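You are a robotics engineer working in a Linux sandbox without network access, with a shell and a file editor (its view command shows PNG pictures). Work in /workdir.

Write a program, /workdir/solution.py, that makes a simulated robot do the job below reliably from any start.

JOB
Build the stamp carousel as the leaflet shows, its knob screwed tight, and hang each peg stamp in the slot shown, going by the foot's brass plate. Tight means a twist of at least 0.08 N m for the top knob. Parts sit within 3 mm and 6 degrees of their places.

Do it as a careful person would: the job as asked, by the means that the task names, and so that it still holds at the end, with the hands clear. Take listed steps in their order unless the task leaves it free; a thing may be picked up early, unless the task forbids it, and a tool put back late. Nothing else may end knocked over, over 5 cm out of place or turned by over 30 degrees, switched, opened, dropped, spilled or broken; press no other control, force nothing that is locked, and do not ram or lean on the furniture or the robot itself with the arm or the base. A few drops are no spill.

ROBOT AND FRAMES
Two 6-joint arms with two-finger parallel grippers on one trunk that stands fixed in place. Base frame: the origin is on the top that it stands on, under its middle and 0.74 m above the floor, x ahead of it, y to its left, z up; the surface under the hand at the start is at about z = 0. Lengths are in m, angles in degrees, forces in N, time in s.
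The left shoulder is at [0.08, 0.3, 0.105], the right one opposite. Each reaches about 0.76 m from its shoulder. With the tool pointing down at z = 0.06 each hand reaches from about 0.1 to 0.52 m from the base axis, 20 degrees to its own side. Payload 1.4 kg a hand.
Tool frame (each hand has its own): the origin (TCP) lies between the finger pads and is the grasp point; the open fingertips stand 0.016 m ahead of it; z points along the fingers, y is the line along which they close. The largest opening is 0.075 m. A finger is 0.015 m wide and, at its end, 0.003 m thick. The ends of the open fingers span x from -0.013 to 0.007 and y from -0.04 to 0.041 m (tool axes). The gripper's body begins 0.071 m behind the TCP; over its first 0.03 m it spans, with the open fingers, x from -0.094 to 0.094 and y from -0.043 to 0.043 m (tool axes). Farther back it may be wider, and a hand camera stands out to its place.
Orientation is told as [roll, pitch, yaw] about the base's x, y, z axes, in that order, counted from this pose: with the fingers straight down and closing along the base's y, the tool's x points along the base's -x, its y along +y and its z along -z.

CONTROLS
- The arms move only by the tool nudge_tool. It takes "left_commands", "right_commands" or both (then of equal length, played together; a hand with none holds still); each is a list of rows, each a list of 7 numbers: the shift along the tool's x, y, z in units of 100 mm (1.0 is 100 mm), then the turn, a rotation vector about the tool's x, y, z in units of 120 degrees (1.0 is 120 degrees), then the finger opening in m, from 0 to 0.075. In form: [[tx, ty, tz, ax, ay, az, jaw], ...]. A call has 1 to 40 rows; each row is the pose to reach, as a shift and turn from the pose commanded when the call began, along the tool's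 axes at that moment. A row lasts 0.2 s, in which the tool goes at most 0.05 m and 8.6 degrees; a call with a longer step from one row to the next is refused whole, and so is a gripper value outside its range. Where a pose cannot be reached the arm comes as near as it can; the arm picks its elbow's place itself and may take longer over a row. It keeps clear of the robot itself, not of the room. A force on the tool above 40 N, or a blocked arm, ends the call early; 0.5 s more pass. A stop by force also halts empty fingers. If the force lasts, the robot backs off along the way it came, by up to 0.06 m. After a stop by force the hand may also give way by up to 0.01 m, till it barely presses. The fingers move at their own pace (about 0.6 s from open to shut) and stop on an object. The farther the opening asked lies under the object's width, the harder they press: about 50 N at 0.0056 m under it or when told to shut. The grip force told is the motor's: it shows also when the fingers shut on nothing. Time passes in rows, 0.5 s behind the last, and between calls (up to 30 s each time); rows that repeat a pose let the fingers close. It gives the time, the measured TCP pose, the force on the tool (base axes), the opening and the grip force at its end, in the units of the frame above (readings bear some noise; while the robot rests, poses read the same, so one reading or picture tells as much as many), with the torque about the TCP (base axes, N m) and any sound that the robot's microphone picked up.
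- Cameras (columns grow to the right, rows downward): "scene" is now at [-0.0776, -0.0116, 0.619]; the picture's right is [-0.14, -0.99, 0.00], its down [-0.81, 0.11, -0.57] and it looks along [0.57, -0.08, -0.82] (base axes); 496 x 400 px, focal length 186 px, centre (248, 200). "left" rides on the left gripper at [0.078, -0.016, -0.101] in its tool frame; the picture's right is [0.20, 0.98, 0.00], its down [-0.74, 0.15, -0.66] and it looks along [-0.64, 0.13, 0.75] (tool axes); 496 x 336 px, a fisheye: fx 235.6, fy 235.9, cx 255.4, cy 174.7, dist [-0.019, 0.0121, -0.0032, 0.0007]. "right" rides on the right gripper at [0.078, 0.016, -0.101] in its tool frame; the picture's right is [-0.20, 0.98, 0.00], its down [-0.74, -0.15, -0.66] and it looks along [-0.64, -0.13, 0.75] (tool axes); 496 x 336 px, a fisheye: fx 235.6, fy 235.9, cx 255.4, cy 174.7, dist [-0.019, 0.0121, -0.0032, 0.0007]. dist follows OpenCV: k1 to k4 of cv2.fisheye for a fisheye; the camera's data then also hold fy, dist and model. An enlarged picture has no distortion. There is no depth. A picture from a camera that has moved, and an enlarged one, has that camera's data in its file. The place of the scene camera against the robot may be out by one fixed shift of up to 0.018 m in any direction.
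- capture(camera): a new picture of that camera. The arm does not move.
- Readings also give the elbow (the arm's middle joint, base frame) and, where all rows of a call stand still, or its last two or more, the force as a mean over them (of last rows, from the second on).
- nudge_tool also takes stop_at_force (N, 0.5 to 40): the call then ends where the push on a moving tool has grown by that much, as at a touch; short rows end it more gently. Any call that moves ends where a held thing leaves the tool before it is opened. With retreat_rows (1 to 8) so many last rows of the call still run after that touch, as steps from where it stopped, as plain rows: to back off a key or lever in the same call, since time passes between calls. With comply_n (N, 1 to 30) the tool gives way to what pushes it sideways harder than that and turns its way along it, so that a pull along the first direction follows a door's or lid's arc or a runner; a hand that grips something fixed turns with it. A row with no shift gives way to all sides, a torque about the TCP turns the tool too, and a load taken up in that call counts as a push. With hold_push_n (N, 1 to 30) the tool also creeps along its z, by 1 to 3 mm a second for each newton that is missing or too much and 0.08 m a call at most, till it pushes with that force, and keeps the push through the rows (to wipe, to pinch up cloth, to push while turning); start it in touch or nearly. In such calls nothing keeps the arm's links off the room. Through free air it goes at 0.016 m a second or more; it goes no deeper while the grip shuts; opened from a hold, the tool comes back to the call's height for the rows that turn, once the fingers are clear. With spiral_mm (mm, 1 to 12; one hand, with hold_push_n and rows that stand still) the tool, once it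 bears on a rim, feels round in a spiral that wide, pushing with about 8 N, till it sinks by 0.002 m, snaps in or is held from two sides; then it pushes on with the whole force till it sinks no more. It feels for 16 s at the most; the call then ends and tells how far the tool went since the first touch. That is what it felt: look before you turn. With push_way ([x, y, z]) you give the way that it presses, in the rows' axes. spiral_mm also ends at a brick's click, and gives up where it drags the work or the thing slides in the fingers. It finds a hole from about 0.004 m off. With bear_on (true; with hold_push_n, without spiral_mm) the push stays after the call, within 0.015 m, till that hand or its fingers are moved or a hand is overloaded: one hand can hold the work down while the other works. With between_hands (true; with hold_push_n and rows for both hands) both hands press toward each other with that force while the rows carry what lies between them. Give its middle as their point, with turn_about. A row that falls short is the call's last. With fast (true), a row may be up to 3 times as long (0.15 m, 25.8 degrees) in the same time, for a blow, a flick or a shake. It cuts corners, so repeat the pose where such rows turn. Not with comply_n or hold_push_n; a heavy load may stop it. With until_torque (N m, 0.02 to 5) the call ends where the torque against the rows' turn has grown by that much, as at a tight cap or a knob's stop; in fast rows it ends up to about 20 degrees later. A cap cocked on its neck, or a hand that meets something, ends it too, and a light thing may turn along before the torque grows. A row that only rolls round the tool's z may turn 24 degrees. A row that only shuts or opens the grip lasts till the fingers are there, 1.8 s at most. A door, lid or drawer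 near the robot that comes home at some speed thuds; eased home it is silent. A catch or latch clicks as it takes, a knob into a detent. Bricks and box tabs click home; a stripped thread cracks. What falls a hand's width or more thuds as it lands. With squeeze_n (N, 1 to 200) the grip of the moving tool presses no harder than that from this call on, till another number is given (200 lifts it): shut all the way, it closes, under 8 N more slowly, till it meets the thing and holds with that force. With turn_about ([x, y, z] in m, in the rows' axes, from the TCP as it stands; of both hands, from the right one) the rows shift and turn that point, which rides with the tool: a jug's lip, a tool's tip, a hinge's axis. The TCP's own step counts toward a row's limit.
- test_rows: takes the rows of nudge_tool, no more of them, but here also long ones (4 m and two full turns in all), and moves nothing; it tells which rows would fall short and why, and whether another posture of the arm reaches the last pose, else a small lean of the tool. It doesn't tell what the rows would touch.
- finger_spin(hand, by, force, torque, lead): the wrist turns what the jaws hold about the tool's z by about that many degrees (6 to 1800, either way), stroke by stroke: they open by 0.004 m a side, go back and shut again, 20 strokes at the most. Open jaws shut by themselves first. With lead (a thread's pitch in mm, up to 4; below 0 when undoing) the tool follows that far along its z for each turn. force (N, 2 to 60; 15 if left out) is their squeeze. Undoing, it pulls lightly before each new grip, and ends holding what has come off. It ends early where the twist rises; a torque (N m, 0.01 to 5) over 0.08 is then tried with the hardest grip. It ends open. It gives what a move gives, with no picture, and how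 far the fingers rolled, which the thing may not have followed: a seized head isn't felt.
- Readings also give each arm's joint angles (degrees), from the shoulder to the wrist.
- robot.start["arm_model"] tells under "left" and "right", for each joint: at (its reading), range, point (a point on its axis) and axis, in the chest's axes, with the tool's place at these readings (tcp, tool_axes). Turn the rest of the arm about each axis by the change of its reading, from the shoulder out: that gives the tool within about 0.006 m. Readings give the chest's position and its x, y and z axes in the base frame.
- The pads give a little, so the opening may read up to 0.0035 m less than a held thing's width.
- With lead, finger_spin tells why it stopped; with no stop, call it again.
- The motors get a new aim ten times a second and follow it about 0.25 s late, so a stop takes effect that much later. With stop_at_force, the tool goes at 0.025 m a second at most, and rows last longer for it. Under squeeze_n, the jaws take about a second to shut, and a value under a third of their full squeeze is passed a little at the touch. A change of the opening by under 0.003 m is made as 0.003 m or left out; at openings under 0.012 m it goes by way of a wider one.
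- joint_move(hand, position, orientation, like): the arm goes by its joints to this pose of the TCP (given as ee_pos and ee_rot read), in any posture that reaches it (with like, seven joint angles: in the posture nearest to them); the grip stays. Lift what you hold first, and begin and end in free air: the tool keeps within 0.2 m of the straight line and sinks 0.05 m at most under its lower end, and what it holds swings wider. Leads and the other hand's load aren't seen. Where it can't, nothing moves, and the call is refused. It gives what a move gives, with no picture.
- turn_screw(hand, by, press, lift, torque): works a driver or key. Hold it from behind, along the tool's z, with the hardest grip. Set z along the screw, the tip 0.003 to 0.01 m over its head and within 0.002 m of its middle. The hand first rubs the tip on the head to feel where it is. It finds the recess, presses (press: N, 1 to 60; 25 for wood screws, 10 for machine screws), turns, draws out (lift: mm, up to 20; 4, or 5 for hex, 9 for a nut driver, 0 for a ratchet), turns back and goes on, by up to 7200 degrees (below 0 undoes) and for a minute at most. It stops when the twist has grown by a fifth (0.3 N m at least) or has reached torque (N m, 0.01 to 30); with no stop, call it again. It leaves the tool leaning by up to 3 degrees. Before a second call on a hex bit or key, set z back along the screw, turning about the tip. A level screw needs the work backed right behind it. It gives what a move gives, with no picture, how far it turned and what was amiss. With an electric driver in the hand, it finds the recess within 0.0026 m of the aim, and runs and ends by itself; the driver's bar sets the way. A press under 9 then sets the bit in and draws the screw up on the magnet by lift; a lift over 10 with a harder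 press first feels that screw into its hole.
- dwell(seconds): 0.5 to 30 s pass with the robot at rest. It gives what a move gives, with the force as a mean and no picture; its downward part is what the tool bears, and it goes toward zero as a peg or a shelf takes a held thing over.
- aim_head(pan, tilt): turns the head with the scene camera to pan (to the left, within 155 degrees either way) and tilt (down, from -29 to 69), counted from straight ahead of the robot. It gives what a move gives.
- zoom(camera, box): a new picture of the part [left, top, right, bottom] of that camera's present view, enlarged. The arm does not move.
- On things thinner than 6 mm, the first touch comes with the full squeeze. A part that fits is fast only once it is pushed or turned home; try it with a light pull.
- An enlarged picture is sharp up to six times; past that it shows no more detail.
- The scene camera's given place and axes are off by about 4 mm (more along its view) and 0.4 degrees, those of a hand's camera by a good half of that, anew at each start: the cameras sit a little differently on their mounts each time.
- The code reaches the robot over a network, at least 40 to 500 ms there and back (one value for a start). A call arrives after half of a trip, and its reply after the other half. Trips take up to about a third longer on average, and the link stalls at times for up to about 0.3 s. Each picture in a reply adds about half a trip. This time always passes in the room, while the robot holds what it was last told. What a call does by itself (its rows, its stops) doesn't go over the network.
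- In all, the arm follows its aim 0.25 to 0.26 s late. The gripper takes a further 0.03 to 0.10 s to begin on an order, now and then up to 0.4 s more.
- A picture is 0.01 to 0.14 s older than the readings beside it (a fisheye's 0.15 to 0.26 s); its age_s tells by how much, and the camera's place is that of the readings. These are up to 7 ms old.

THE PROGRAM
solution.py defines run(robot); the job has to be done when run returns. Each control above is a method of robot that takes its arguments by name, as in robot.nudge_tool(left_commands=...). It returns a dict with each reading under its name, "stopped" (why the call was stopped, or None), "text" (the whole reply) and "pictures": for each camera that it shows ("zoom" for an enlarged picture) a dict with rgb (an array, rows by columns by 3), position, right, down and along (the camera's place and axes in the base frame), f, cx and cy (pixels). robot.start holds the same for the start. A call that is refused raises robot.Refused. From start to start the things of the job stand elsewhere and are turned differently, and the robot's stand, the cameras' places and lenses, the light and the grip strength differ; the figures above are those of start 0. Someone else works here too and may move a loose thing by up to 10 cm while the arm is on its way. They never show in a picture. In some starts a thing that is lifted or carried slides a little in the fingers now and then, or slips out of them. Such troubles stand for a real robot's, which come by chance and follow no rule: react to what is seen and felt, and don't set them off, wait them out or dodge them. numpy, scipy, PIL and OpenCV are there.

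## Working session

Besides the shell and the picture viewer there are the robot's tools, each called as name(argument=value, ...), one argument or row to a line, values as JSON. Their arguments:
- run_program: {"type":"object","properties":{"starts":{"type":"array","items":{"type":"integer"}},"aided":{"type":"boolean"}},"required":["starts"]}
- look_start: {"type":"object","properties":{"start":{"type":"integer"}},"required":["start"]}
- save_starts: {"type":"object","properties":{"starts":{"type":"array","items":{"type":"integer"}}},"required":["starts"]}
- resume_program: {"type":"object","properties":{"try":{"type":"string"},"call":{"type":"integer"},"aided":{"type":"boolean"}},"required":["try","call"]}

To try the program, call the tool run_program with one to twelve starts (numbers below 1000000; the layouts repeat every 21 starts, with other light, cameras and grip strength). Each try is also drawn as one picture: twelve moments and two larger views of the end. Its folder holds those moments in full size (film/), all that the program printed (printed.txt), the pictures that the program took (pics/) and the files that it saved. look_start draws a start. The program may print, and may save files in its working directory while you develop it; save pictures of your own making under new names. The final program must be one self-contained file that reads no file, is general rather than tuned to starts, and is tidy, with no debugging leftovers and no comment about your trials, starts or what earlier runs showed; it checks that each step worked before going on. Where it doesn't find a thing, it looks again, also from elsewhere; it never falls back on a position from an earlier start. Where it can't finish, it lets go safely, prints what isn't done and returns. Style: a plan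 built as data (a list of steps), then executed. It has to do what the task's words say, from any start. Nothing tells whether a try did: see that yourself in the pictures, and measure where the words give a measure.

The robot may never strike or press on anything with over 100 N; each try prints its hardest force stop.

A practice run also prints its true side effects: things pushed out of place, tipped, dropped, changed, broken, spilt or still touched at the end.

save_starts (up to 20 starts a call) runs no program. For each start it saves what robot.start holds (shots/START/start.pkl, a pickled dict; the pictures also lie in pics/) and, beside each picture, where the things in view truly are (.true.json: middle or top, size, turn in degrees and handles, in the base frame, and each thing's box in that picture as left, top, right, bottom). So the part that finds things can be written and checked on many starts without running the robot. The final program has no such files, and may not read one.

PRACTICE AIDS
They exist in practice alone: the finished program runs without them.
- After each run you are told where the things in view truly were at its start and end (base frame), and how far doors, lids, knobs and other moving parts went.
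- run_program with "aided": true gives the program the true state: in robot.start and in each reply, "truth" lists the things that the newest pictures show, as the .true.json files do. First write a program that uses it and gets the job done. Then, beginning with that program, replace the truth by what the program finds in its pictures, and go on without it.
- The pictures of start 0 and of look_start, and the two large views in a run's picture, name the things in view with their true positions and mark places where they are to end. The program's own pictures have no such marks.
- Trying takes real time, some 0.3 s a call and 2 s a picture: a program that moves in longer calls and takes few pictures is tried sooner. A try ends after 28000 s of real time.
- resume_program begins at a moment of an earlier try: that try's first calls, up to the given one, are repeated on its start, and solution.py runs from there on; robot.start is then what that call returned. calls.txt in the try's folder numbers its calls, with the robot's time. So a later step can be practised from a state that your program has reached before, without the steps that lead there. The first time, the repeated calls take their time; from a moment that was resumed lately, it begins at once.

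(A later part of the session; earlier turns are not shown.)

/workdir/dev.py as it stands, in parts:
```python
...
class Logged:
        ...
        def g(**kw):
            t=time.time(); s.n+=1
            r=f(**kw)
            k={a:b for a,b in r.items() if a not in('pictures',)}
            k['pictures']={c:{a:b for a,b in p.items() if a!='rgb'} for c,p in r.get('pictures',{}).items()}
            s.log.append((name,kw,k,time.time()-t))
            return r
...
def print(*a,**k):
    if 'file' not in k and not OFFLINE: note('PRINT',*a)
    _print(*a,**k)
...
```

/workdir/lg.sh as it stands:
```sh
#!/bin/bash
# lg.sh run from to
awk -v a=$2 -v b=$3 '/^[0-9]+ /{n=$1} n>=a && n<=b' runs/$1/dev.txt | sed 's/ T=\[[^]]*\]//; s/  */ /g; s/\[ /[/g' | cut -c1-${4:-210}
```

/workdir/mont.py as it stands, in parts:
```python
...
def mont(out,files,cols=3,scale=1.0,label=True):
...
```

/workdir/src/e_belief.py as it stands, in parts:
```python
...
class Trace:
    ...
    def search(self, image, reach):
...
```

```bash
cd /workdir && ./lg.sh 025_start13 556 605 230; python3 -c "
from mont import mont
mont('o.png',3,1,['runs/025_start13/m/%04d.jpg'%n for n in (568,570,574,576,578,594)])" 2>&1 | tail -1; cat mont.py
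```

```text
556 move left 15 t=1041.6 at=[361.7 16.1 187.7] miss=[2.4 -0.9 -0.8 0.2 0.1 0.4] w=24.9 F=[-0.3, -1.0, 0.3] 
557 see left full n=159 low= dtool=[-0.5 -1. -0.5 0.1 0.1 -0.1] held knob 1.00/14 off=[-0.1 -0.1 0.7 -0.1 1.3 0. ] onfoot=[2.6 0.2 160.8] lean=[-1.4 0.1]
558 see left zoom n=371 low= dtool=[0.2 -0.1 -0.4 0.1 -0. -0. ] held knob 0.98/44 off=[-0.3 0.1 1.1 0.1 3.4 0.2] onfoot=[1.9 0.1 160.2] lean=[-3.4 0.1]
559 move left 3 t=1044.7 at=[361. 16.1 175.9] miss=[0.8 -0.9 1.4 -0.1 -0.2 -0. ] w=24.9 F=[1.3, -0.6, -0.2] 
560 see left zoom n=329 low= dtool=[0.7 0.7 -0.7 0.1 -0. 0. ] held knob 0.97/43 off=[-0.6 0.2 1.4 0.3 3.6 0.4] onfoot=[-0.5 -2.3 149. ] lean=[-0.3 0.2]
561 move left 3 t=1047.0 at=[360.4 14.3 176.9] miss=[0.5 0.4 -0.6 0.1 -0.2 0.1] w=24.9 F=[0.0, 0.9, -1.0] 
562 move left 8 t=1049.5 at=[361.5 15.1 170.1] miss=[-0.6 -0.6 -5.4 0.2 0.8 0. ] w=24.9 F=[-0.7, 0.4, 8.2] 
563 see left zoom n=309 low= dtool=[-0.6 -0.8 0.5 -0. -0.1 -0. ] held knob 0.96/43 off=[-0.6 0.2 1.4 0.3 3.2 0.9] onfoot=[-0.3 0.6 144.6] lean=[1.3 0. ]
564 move left 16 t=1054.4 at=[369.5 23.5 169.5] miss=[1.9 0.5 -4.2 0.2 -0.5 -0.4] w=24.9 F=[-1.7, 2.0, 7.0] 
565 move left 3 t=1055.9 at=[371. 23.2 165.9] miss=[0.4 0.8 -0.6 0.2 -0.3 -0.1] w=34.9 F=[-0.6, 0.5, 0.1] 
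566 move left 5 t=1057.8 at=[371.6 22.2 184.8] miss=[-0.6 1. 1. 0.1 0.1 -0. ] w=34.9 F=[-0.2, 0.9, -1.4] 
567 move left 18 t=1062.4 at=[363.3 14.2 199.9] miss=[0.2 0.8 1.1 -0.2 -0.2 0.1] w=40.9 F=[-0.3, -1.0, 0.5] ['heard: thud, thud']
568 see left full n=111 low=brown:0.57/7,knob:0.28/22! dtool=[-0.3 0. -0.7 0.1 0. 0. ]
569 move left 5 t=1065.3 at=[363.8 14.9 187.2] miss=[-0.1 0. -0.1 -0.2 0. -0.1] w=40.9 F=[-1.5, -0.2, -1.0] 
570 see left zoom n=218 low=brown:0.34/18,knob:0.18/92! dtool=[0. -0.5 -0.3 0. -0. 0. ]
PRINT the knob: knob is not under the hand
571 move left 4 t=1068.3 at=[364.4 13.9 201.8] miss=[-0.8 1.1 -0.8 0.1 0.2 0. ] w=40.9 F=[-1.4, 0.7, -1.8] 
572 move left 17 t=1072.7 at=[220.6 360.9 250. ] miss=[-0.5 -0.4 0.6 -0.3 0.1 -0.6] w=40.9 F=[-0.6, -0.1, 1.1] 
573 move right 19 t=1077.4 at=[369.5 7.4 189. ] miss=[0.1 0.2 -0.8 0. -0.3 0.5] w=35.5 F=[-1.6, -1.0, -1.3] 
574 see right full n=117 low=knob:0.12/22! dtool=[-1.3 0.6 1.5 -0.1 -0.1 -0. ]
575 move right 3 t=1080.2 at=[370.5 7.5 200.5] miss=[-0.3 -0.2 -0. 0.1 -0. 0.1] w=41.5 F=[-1.0, -0.3, -0.4] 
576 see right full n=114 low=knob:0.29/22! dtool=[0.3 -0.2 0.1 -0.1 -0.1 -0.1]
577 move right 5 t=1083.2 at=[370.1 7. 184.9] miss=[-0. 0.4 1.6 0. -0.1 -0.1] w=41.5 F=[1.4, 0.2, 0.1] 
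578 see right zoom n=198 low=white:0.62/33,grey:0.64/19,knob:0.14/93! dtool=[0. 0.4 -0.6 -0.1 -0. 0. ]
PRINT the knob: knob is not under the hand
579 move right 4 t=1085.9 at=[371.4 7.6 200.3] miss=[-1.3 -0.2 0.3 -0.3 0.3 -0.3] w=41.5 F=[-0.6, -0.4, -1.2] 
580 move right 19 t=1090.7 at=[218.5 -358.3 250.8] miss=[2. -2.2 -1.1 -0.1 0.1 -0.5] w=41.5 F=[0.5, -0.4, 0.4] 
581 move left 19 t=1095.5 at=[362.7 13.9 187.2] miss=[0.2 -0.3 1. -0. -0.4 0.2] w=35.8 F=[1.1, -2.0, 1.0] 
582 see left full n=119 low=brown:0.45/7,knob:0.21/23! dtool=[-0.4 -1. -1. 0.1 0.1 -0.1]
583 move left 3 t=1098.2 at=[362.4 13.1 201.6] miss=[0.7 0.8 -0.7 0.1 -0. 0.4] w=40.9 F=[-1.5, 1.4, -0.1] 
584 see left full n=104 low=brown:0.50/7,knob:0.12/22! dtool=[0.1 0.1 0.4 0. -0. 0. ]
585 move left 5 t=1101.2 at=[362.7 14.1 186.9] miss=[0.3 -0.3 -0. -0.1 -0.3 -0. ] w=40.9 F=[2.0, -1.4, 0.2] 
586 see left zoom n=230 low=brown:0.35/19,knob:0.18/89! dtool=[-0.3 -0.4 -0.8 0. -0. -0.1]
PRINT the knob: knob is not under the hand
587 move left 4 t=1104.0 at=[362.8 12.9 201.8] miss=[-0.3 0.4 -0.8 0.3 -0.1 0. ] w=40.9 F=[-1.4, 0.8, -0.3] 
588 move left 17 t=1108.4 at=[221.2 362.5 251. ] miss=[-0.7 -1.9 -0.3 -0.3 0.2 -0.4] w=40.9 F=[0.0, -0.1, 0.7] 
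589 move right 19 t=1113.1 at=[372.7 7.4 187.9] miss=[-1.4 0.3 0.3 0. 0. 0.3] w=36.6 F=[0.1, -0.4, -1.1] 
590 see right full n=127 low=white:0.65/12,knob:0.21/23! dtool=[-0.4 0.5 1.5 -0.1 -0.2 -0.1]
591 move right 3 t=1115.8 at=[372. 6.7 199.7] miss=[-0.5 0.8 0.8 0.1 0.2 0.3] w=41.5 F=[-1.0, -0.3, -0.4] 
592 see right full n=111 low=knob:0.15/22! dtool=[-0.3 0. 0.1 -0.1 -0. -0. ]
593 move right 5 t=1118.7 at=[371.1 6.9 185.1] miss=[0.4 0.7 1.5 0.4 -0.5 -0. ] w=41.5 F=[1.5, 0.6, 1.2] 
594 see right zoom n=214 low=white:0.64/40,knob:0.11/93! dtool=[0.4 0.5 -0.6 -0.1 -0. -0. ]
PRINT the knob: knob is not under the hand
595 move right 4 t=1121.4 at=[371.1 7.2 200.6] miss=[0.3 0.3 0. -0.1 -0. -0. ] w=41.5 F=[0.8, 0.3, 1.1] 
596 move right 19 t=1126.2 at=[219. -358.4 250.9] miss=[1.1 -2.2 -1.2 -0.2 0.2 -0.6] w=41.5 F=[0.7, 0.5, -0.1] 
597 move left 19 t=1130.9 at=[362.4 15.8 187.5] miss=[0.7 0.4 0.7 -0.2 0.1 0.1] w=35.8 F=[1.0, -1.7, 0.4] 
598 see left full n=131 low=brown:0.57/9,knob:0.17/24! dtool=[-0.7 -0.7 -0.7 0.2 0.1 -0.1]
599 move left 3 t=1133.5 at=[364.3 15.7 201.8] miss=[-1. 0.7 -0.9 0.3 0.2 0.1] w=40.9 F=[-0.2, 0.7, -0.3] 
600 see left full n=102 low=brown:0.57/8,knob:0.22/22! dtool=[0.1 -0.1 0.2 0. -0. 0. ]
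601 move left 5 t=1136.4 at=[364. 16.4 185.9] miss=[-0.7 -0.1 0.9 -0.1 -0. -0.1] w=40.9 F=[-0.4, -1.9, 0.6] 
602 see left zoom n=235 low=brown:0.35/17,knob:0.35/91 dtool=[0. 0. -0.5 0.1 0.1 -0. ]
603 move left 4 t=1139.2 at=[363. 16.7 169.9] miss=[0.2 -0.4 1. -0.1 -0.2 0.1] w=40.9 F=[0.5, -1.7, 0.2] 
604 move left 3 t=1142.1 at=[363.1 16. 170.7] miss=[0.1 0.6 -0.2 -0.2 0.1 0. ] w=0.0 F=[0.1, -0.3, -0.7] 
PRINT the knob: knob is not in the fingers
605 move left 3 t=1143.8 at=[363.1 16. 170.8] miss=[0.1 0.6 -0.2 -0.2 0.1 0. ] w=10.0 F=[-0.3, 0.5, 0.7] 
TypeError: 'int' object is not iterable
import sys,cv2,numpy as np
def mont(out,files,cols=3,scale=1.0,label=True):
    ims=[]
    for f in files:
        im=cv2.imread(f) if isinstance(f,str) else f
        if scale!=1: im=cv2.resize(im,None,fx=scale,fy=scale,interpolation=cv2.INTER_CUBIC if scale>1 else cv2.INTER_AREA)
        im=im.copy()
        if label and isinstance(f,str): cv2.putText(im,f.split('/')[-1][:-4],(3,14),0,0.45,(0,255,255),1)
        ims.append(im)
    H=max(i.shape[0] for i in ims); W=max(i.shape[1] for i in ims)
    rows=(len(ims)+cols-1)//cols
    o=np.zeros((H*rows,W*cols,3),np.uint8)
    for k,i in enumerate(ims):
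        o[k//cols*H:k//cols*H+i.shape[0],k%cols*W:k%cols*W+i.shape[1]]=i
    cv2.imwrite(out,o)
def plot(series,xl,yl,size=(420,260),title='',line=False,yt=None):
    W,H=size; im=np.full((H,W,3),255,np.uint8)
    P=lambda x,y:(int((x-xl[0])/(xl[1]-xl[0])*(W-1)),int((1-(np.clip(y,*yl)-yl[0])/(yl[1]-yl[0]))*(H-1)))
    for y in (np.linspace(yl[0],yl[1],9) if yt is None else yt): cv2.line(im,P(xl[0],y),P(xl[1],y),(220,220,220)); cv2.putText(im,'%.2g'%y,P(xl[0],y),0,0.3,(0,0,0))
    cv2.line(im,P(0,yl[0]),P(0,yl[1]),(200,200,200))
    for (xs,ys),c in zip(series,[(255,0,0),(0,0,255),(0,150,0),(0,0,0)]):
        pts=[P(x,y) for x,y in zip(xs,ys)]
        for p in pts: cv2.circle(im,p,2,c,-1)
        if line and pts: cv2.polylines(im,[np.array(pts)],False,c)
    cv2.putText(im,title,(40,14),0,0.45,(0,0,0)); cv2.rectangle(im,(0,0),(W-1,H-1),(0,0,0)); return im
if __name__=='__main__':
    mont(sys.argv[1],sys.argv[4:],int(sys.argv[2]),float(sys.argv[3]))
```

```bash
cd /workdir && for d in runs/02[45]_start*; do python3 - $d <<'EOF'
import sys,re
L=[re.sub(r' +',' ',l).replace('[ ','[') for l in open(sys.argv[1]+'/dev.txt')]
idx=[i for i,l in enumerate(L) if 'held knob' in l and float(re.search(r'onfoot=\[([^\]]*)',l).group(1).split()[2])>130 and abs(float(re.search(r'onfoot=\[([^\]]*)',l).group(1).split()[1]))<8]
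if idx:
    i=idx[-1]; g=lambda l,k:re.search(k+r'=?\[([^\]]*)',l).group(1) if re.search(k+r'=?\[([^\]]*)',l) else '-'
    tl=[l for l in L[:i] if l.startswith('===== knob')][-1].split()
    print(sys.argv[1][5:],tl[2],tl[4],'| press',g(L[i-1],'miss')[:15],'F',g(L[i-1],'F'),'| on',g(L[i],'onfoot'),'lean',g(L[i],'lean'),'| twist',g(L[i+1],'miss')[:15],'F',g(L[i+1],'F'),'| strokes',sum('move' in l for l in L[i:])//4)
EOF
done; python3 mont.py o.png 3 1 runs/025_start13/m/0560.jpg runs/025_start13/m/0563.jpg runs/025_start13/m/0570.jpg
```

```text
024_start3 right 34 | press 1. -0.6 -5.3 -0 F -0.2, -1.4, 6.3 | on -0.3 -0.3 144.6 lean -0. 0.7 | twist -2.5 0.5 -3.9 - F -0.2, -0.7, 5.0 | strokes 24
024_start4 right 34 | press 0.9 -1.7 -3.6 - F 0.7, 0.0, 3.8 | on 1.1 -1.7 142.  lean 0. -1.5 | twist -1.2 0.2 -3.4 - F -1.1, -0.4, 6.2 | strokes 24
024_start5 right 34 | press 0.6 -0.7 -3.4 - F -0.1, -0.4, 6.5 | on 0.3 -1. 143.1 lean 0. 2. | twist -2. 0.2 -3.6 -0 F -1.1, -2.0, 4.1 | strokes 24
024_start6 right 30 | press 0.8 0.2 -4.8 -0 F 0.5, -1.5, 7.3 | on -0.4 -0.1 144.4 lean 0. 1.4 | twist -1.8 0.2 -4.1 - F -1.6, -1.5, 4.6 | strokes 24
024_start7 left 30 | press -0. -1.1 -5.1 - F -2.3, -0.3, 10.0 | on -0. -0.4 144.6 lean 0.6 -0.  | twist 0.5 2.1 -3. 0.7 F -0.7, 0.6, 4.7 | strokes 23
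024_start8 right 26 | press 0.6 -1.4 -2.3 - F 1.1, -0.2, 7.2 | on 0.2 -2.3 141.7 lean 0.2 -1.2 | twist -2.6 -0. -4.1 - F -1.1, -0.5, 6.0 | strokes 23
025_start10 right 34 | press 0.5 -1.5 -3.1 - F -0.2, -0.8, 4.1 | on 0.1 -1.5 142.  lean -0.1 -1.  | twist -2.4 0.7 -4.2 - F -1.4, -2.1, 4.9 | strokes 24
025_start12 right 30 | press -0. -0.9 -4.9 - F -0.6, -2.3, 8.9 | on -0.8 -0.9 144.7 lean -0.3 1.2 | twist -2.9 0.7 -3.2 0 F -1.5, -1.5, 6.1 | strokes 24
025_start13 left 30 | press -0.6 -0.6 -5.4  F -0.7, 0.4, 8.2 | on -0.3 0.6 144.6 lean 1.3 0.  | twist 1.9 0.5 -4.2 0. F -1.7, 2.0, 7.0 | strokes 11
025_start14 right 34 | press 1.1 -1.8 -3.1 - F 1.3, 0.5, 5.1 | on 0.4 -1.7 142.  lean 0.4 -1.5 | twist -1.7 0.1 -4.2 - F -0.2, -2.4, 3.6 | strokes 24
025_start15 right 34 | press 0.4 -1.1 -3.3 - F 1.8, 0.0, 3.3 | on -0.4 -2.1 142.1 lean -0.1 -1.4 | twist -1.9 0. -3.7 -0 F 0.0, 1.0, 3.7 | strokes 24
025_start16 left 30 | press -0.6 -0.4 -3.5  F -0.6, -1.5, 7.4 | on -0.8 -0.4 142.3 lean -1.2 0.2 | twist 0.2 1.1 -2.8 0. F -0.4, 1.2, 3.4 | strokes 23
025_start18 left 34 | press -2.8 -1.5 -3.2  F -0.9, 0.1, 3.2 | on -2.1 -0.3 141.8 lean -1.8 -0.  | twist -0.6 2.1 -1.7 0 F -1.0, -0.4, 0.9 | strokes 24
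025_start21 left 26 | press -1.1 -0.4 -3.2  F -0.8, -1.8, 6.5 | on -1.1 -0.3 142.  lean -1.1 0.1 | twist -0.1 0.9 -2.5 0 F -1.7, 1.4, 2.3 | strokes 23
025_start9 left 26 | press -0.4 -0.4 -3.7  F -0.6, 0.3, 7.0 | on -1.4 0.1 142.8 lean 1.6 -0.9 | twist 0.3 1.5 -3.1 0. F -0.7, 2.0, 3.8 | strokes 23
```

View /workdir/o.png

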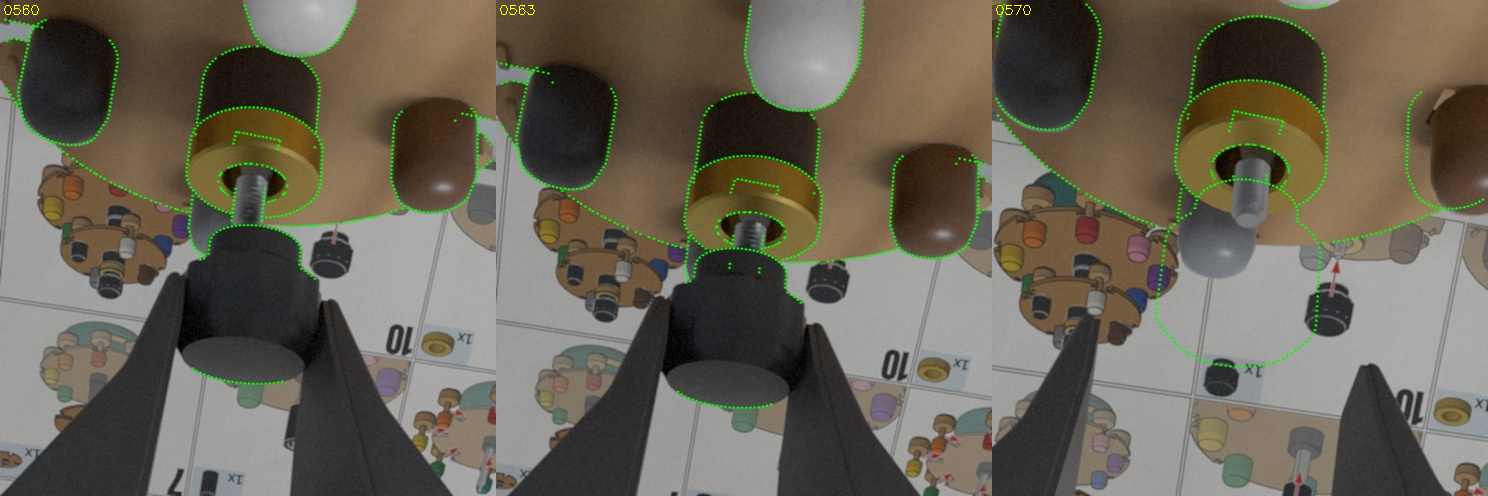

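```bash
cd /workdir && wc -l src/*.py && cat src/i_space.py
```

```text
   117 src/a_geom.py
   128 src/b_shapes.py
   195 src/c_view.py
    73 src/d_match.py
   197 src/e_belief.py
   141 src/f_arm.py
   230 src/g_world.py
   118 src/h_find.py
   160 src/i_space.py
   276 src/j_grips.py
   127 src/k_moves.py
   130 src/l_look.py
   301 src/m_work.py
   236 src/n_plan.py
  2429 total
# ---------------------------------------------------------------- room to move

def finger_points():
    z, back, thick = np.array(FINGER_SECTIONS[::-1], float).T
    points = []
    for depth in (16, 12, 8, 3, -3, -10, -18, -27, -36, -45, -54, -62):
        rear = np.interp(depth, z, back)
        for x in np.linspace(rear, 7, int(np.clip((7 - rear) / 5, 3, 9))):
            points += [[x, 0, depth, 0], [x, np.interp(depth, z, thick), depth, 0]]
    return np.array(points) * MM


def palm_balls(side):
    balls = [[x, y, -68, 6] for x in np.linspace(-88, 1, 10) for y in np.linspace(-37, 37, 8)]
    balls += [[x, y, -82, 13] for x in np.linspace(-81, -6, 5) for y in (-30, 0, 30)]
    balls += [[-44, 0, z, 32] for z in (-110, -140, -170)] + [[-84, 0, -102, 19]]
    balls += [[-16 + 88 * t, -16 * side * t, -123 + 7 * t, 8] for t in np.linspace(0, 1, 9)] + [[88, -18 * side, -112, 20]]
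    return np.array(balls) * MM


def cylinders_of(part):
    """Upright cylinders around the part's pieces: height of the middle, radius, half height."""
    rows = []
    for piece in part.shape:
        if piece.kind != 'mark':
            top = piece.points[:, 2].max()
            bottom = piece.points[:, 2].min() - piece.thickness
            rows.append([(top + bottom) / 2, np.hypot(*piece.points[:, :2].T).max(), (top - bottom) / 2])
    return np.array(rows)


def skin_points(part):
    """Points on the part's surface, as balls of no size."""
    rings = [circle(radius, middle + up * half, int(12 + radius / 0.002)) for middle, radius, half in cylinders_of(part) for up in (-1, 0, 1)]
    return np.pad(np.vstack(rings), ((0, 0), (0, 1)))


FLIGHT_FLOOR, SPINDLE_TOP = 62 * MM, DIM['foot']['z3'] * MM
FINGER_POINTS = finger_points()
PALM_BALLS = {side: palm_balls(side) for side in (1, -1)}
# The robot's mast, and the columns and base plates of its arms: middle, axis, radius, half height.
FIXTURES = [[0, 0, 0.35, 0, 0, 1, 0.065, 0.35]] + [row for y in (0.3, -0.3) for row in ([0.06, y, 0.04, 0, 0, 1, 0.055, 0.04], [0.06, y, 0.005, 0, 1, 0, 0.058, 0.124])]


def placed(balls, pose):
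    return np.c_[pose(balls[:, :3]), balls[:, 3]]


def hand_balls(arm, opening, load=None):
    """Balls (x, y, z, radius) in the tool's frame for a hand and its load (part, pose in the hand)."""
    finger = FINGER_POINTS + [0, opening / 2, 0, 0]
    balls = [finger, finger * [1, -1, 1, 1], PALM_BALLS[arm.side]]
    if load:
        balls.append(placed(skin_points(load[0]), load[1]))
    return np.vstack(balls)


def elbow_room(arm, q, balls):
    """How far a hand stays out of the zones round its own upper arm and the other shoulder, which the robot does not enter."""
    tool, joints, _ = arm.chain(q)
    points, way = tool(balls[:, :3]), unit(joints[2] - joints[1])
    along = ((points - joints[1]) @ way).clip(0, UPPER_ARM)
    own = np.linalg.norm(points - joints[1] - along[:, None] * way, axis=1) - np.interp(along, (0, 0.04), (0.048, 0.04))
    other = np.linalg.norm(points - vec(0.08, -0.3 * arm.side, 0.105), axis=1) - 0.055
    return min((np.minimum(own, other) - balls[:, 3]).min(), 0.03)


class Space:
    """The things that a hand has to keep clear of: the robot's fixed parts, the job's parts, and further `balls`."""

    def __init__(self, world, without=(), balls=()):
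        frames, rows, self.owners = world.frames(world.belief.x), list(FIXTURES), [None] * (1 + len(FIXTURES))
        for part in world.parts.values():
            if part.known and part not in without and not part.held:
                pose = frames[part][0]
                rows += [[*pose(middle * UP), *pose.axis, radius, half] for middle, radius, half in cylinders_of(part)]
                self.owners += [part] * len(cylinders_of(part))
        self.rows, self.fence = np.array(rows + [[*ball[:3], *UP, ball[3], ball[3]] for ball in balls]), world.fence
        self.floor = FLIGHT_FLOOR if world.foot.known else SPINDLE_TOP + 0.025

    def gaps(self, pose, balls):
        """The distance of the balls from the table and from each other thing, up to 3 cm."""
        points, radii = pose(balls[:, :3]), balls[:, 3:]
        size = np.hypot(self.rows[:, 6], self.rows[:, 7])[:, None] + 0.03
        near = np.all((self.rows[:, :3] + size > (points - radii).min(0)) & (self.rows[:, :3] - size < (points + radii).max(0)), 1)
        middle, axis, (radius, half) = self.rows[near, :3], self.rows[near, 3:6], self.rows[near, 6:].T
        along = points @ axis.T - np.sum(middle * axis, 1)
        square_distance = np.sum(points ** 2, 1)[:, None] - 2 * points @ middle.T + np.sum(middle ** 2, 1)
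        side, end = np.sqrt(np.maximum(square_distance - along ** 2, 0)) - radius, np.abs(along) - half
        distance = np.minimum(np.maximum(side, end), 0) + np.hypot(np.maximum(side, 0), np.maximum(end, 0))
        gaps = np.full(len(self.rows), 0.03)
        gaps[near] = (distance - radii).min(0)
        return np.minimum(np.r_[(points[:, 2:] - radii).min(), gaps], 0.03)

    def screening(self, eye, point):
        """How much stands in the line of sight: 0 for nothing, 1 or more for each thing that blocks it."""
        sight = np.pad(np.linspace(eye, point, 30), ((0, 0), (0, 1)))
        return float(np.sum(np.maximum(0, 1 - self.gaps(Pose(), sight)[1:] / 0.012)))

    def outreach(self, pose, balls):
        """How far low parts of the hand stand out of the area where the parts were laid out."""
        points = pose(balls[:, :3])
        beyond = (points[:, :2] @ self.fence[:, :2].T + self.fence[:, 2]).max(1) + balls[:, 3]
        return float((beyond - 0.3 * (points[:, 2] - balls[:, 3])).max())


def fence_around(points):
    """The sides (normal, offset) of the smallest box along the base's axes that holds these places."""
    low, high = np.min(points, 0), np.max(points, 0)
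    return np.array([[1, 0, -high[0]], [0, 1, -high[1]], [-1, 0, 0.0], [0, -1, low[1]]])


def line(a, b, step=0.012):
    """Poses from a to b, without a."""
    twist = a.twist_to(b)
    count = int(np.ceil(max(norm(twist[:3]) / step, norm(twist[3:]) / (5 * DEG), 1)))
    return [a.nudged(twist * (k + 1) / count) for k in range(count)]


def swing(arm, a, b):
    """Tool poses on the way between two sets of joint angles, without the first."""
    count = int(np.ceil(max(np.abs(b - a).max() / (4 * DEG), norm(arm.pose_at(a).p - arm.pose_at(b).p) / 0.012, 1)))
    return [arm.pose_at(a + (b - a) * (k + 1) / count) for k in range(count)]


def raised(arm, pose, height):
    """Joint angles for this pose lifted to a height, with the fingers leaning out as far as that takes."""
    top = Pose([pose.p[0], pose.p[1], max(height, pose.p[2])], pose.R)
    across = np.cross(unit((pose.p - arm.shoulder) * [1, 1, 0]), UP)
    for lean in np.arange(0, 61, 4) * DEG:
        q = arm.joints_for(Pose(top.p, rot(across * lean) @ top.R))
        if joint_margin(q) > (3 * DEG if top.p[2] > pose.p[2] else 0):
            return q
    return None


def route(space, arm, start, goal, balls):
    """The lowest way from one pose to another that keeps well clear of everything, or None."""
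    first, last = arm.joints_for(start), arm.joints_for(goal)
    if first is None or joint_margin(last) < 0:
        return None
    ends = [(pose.p, space.gaps(pose, balls)) for pose in (start, goal)]
    best, best_slack, tops = None, -0.008, [first, last]
    lowest = min(max(pose.p[2], pose.p[2] + space.floor - (pose(balls[:, :3])[:, 2] - balls[:, 3]).min()) for pose in (start, goal))
    for height in np.arange(lowest, max(0.3, lowest, start.p[2], goal.p[2]) + 0.01, 0.015):
        tops = [top if q is None else q for top, q in zip(tops, (raised(arm, start, height), raised(arm, goal, height)))]
        corners = [first, *tops, last]
        legs = [swing(arm, a, b) for a, b in zip(corners, corners[1:]) if norm(a - b) > 1e-4]
        slack = 0.0
        for pose in (pose for leg in legs for pose in leg):
            wanted = np.min([gaps - 0.002 + 0.1 * norm(pose.p - p) for p, gaps in ends], 0).clip(None, 0.016)
            gaps = space.gaps(pose, balls)
            slack = min(slack, (gaps - wanted).min() if np.all(gaps > wanted.clip(None, 0.004)) else -1)
            if slack < best_slack:
                break
        if slack == 0:
            return legs
        if slack > best_slack:
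            best, best_slack = legs, slack
    return best
```

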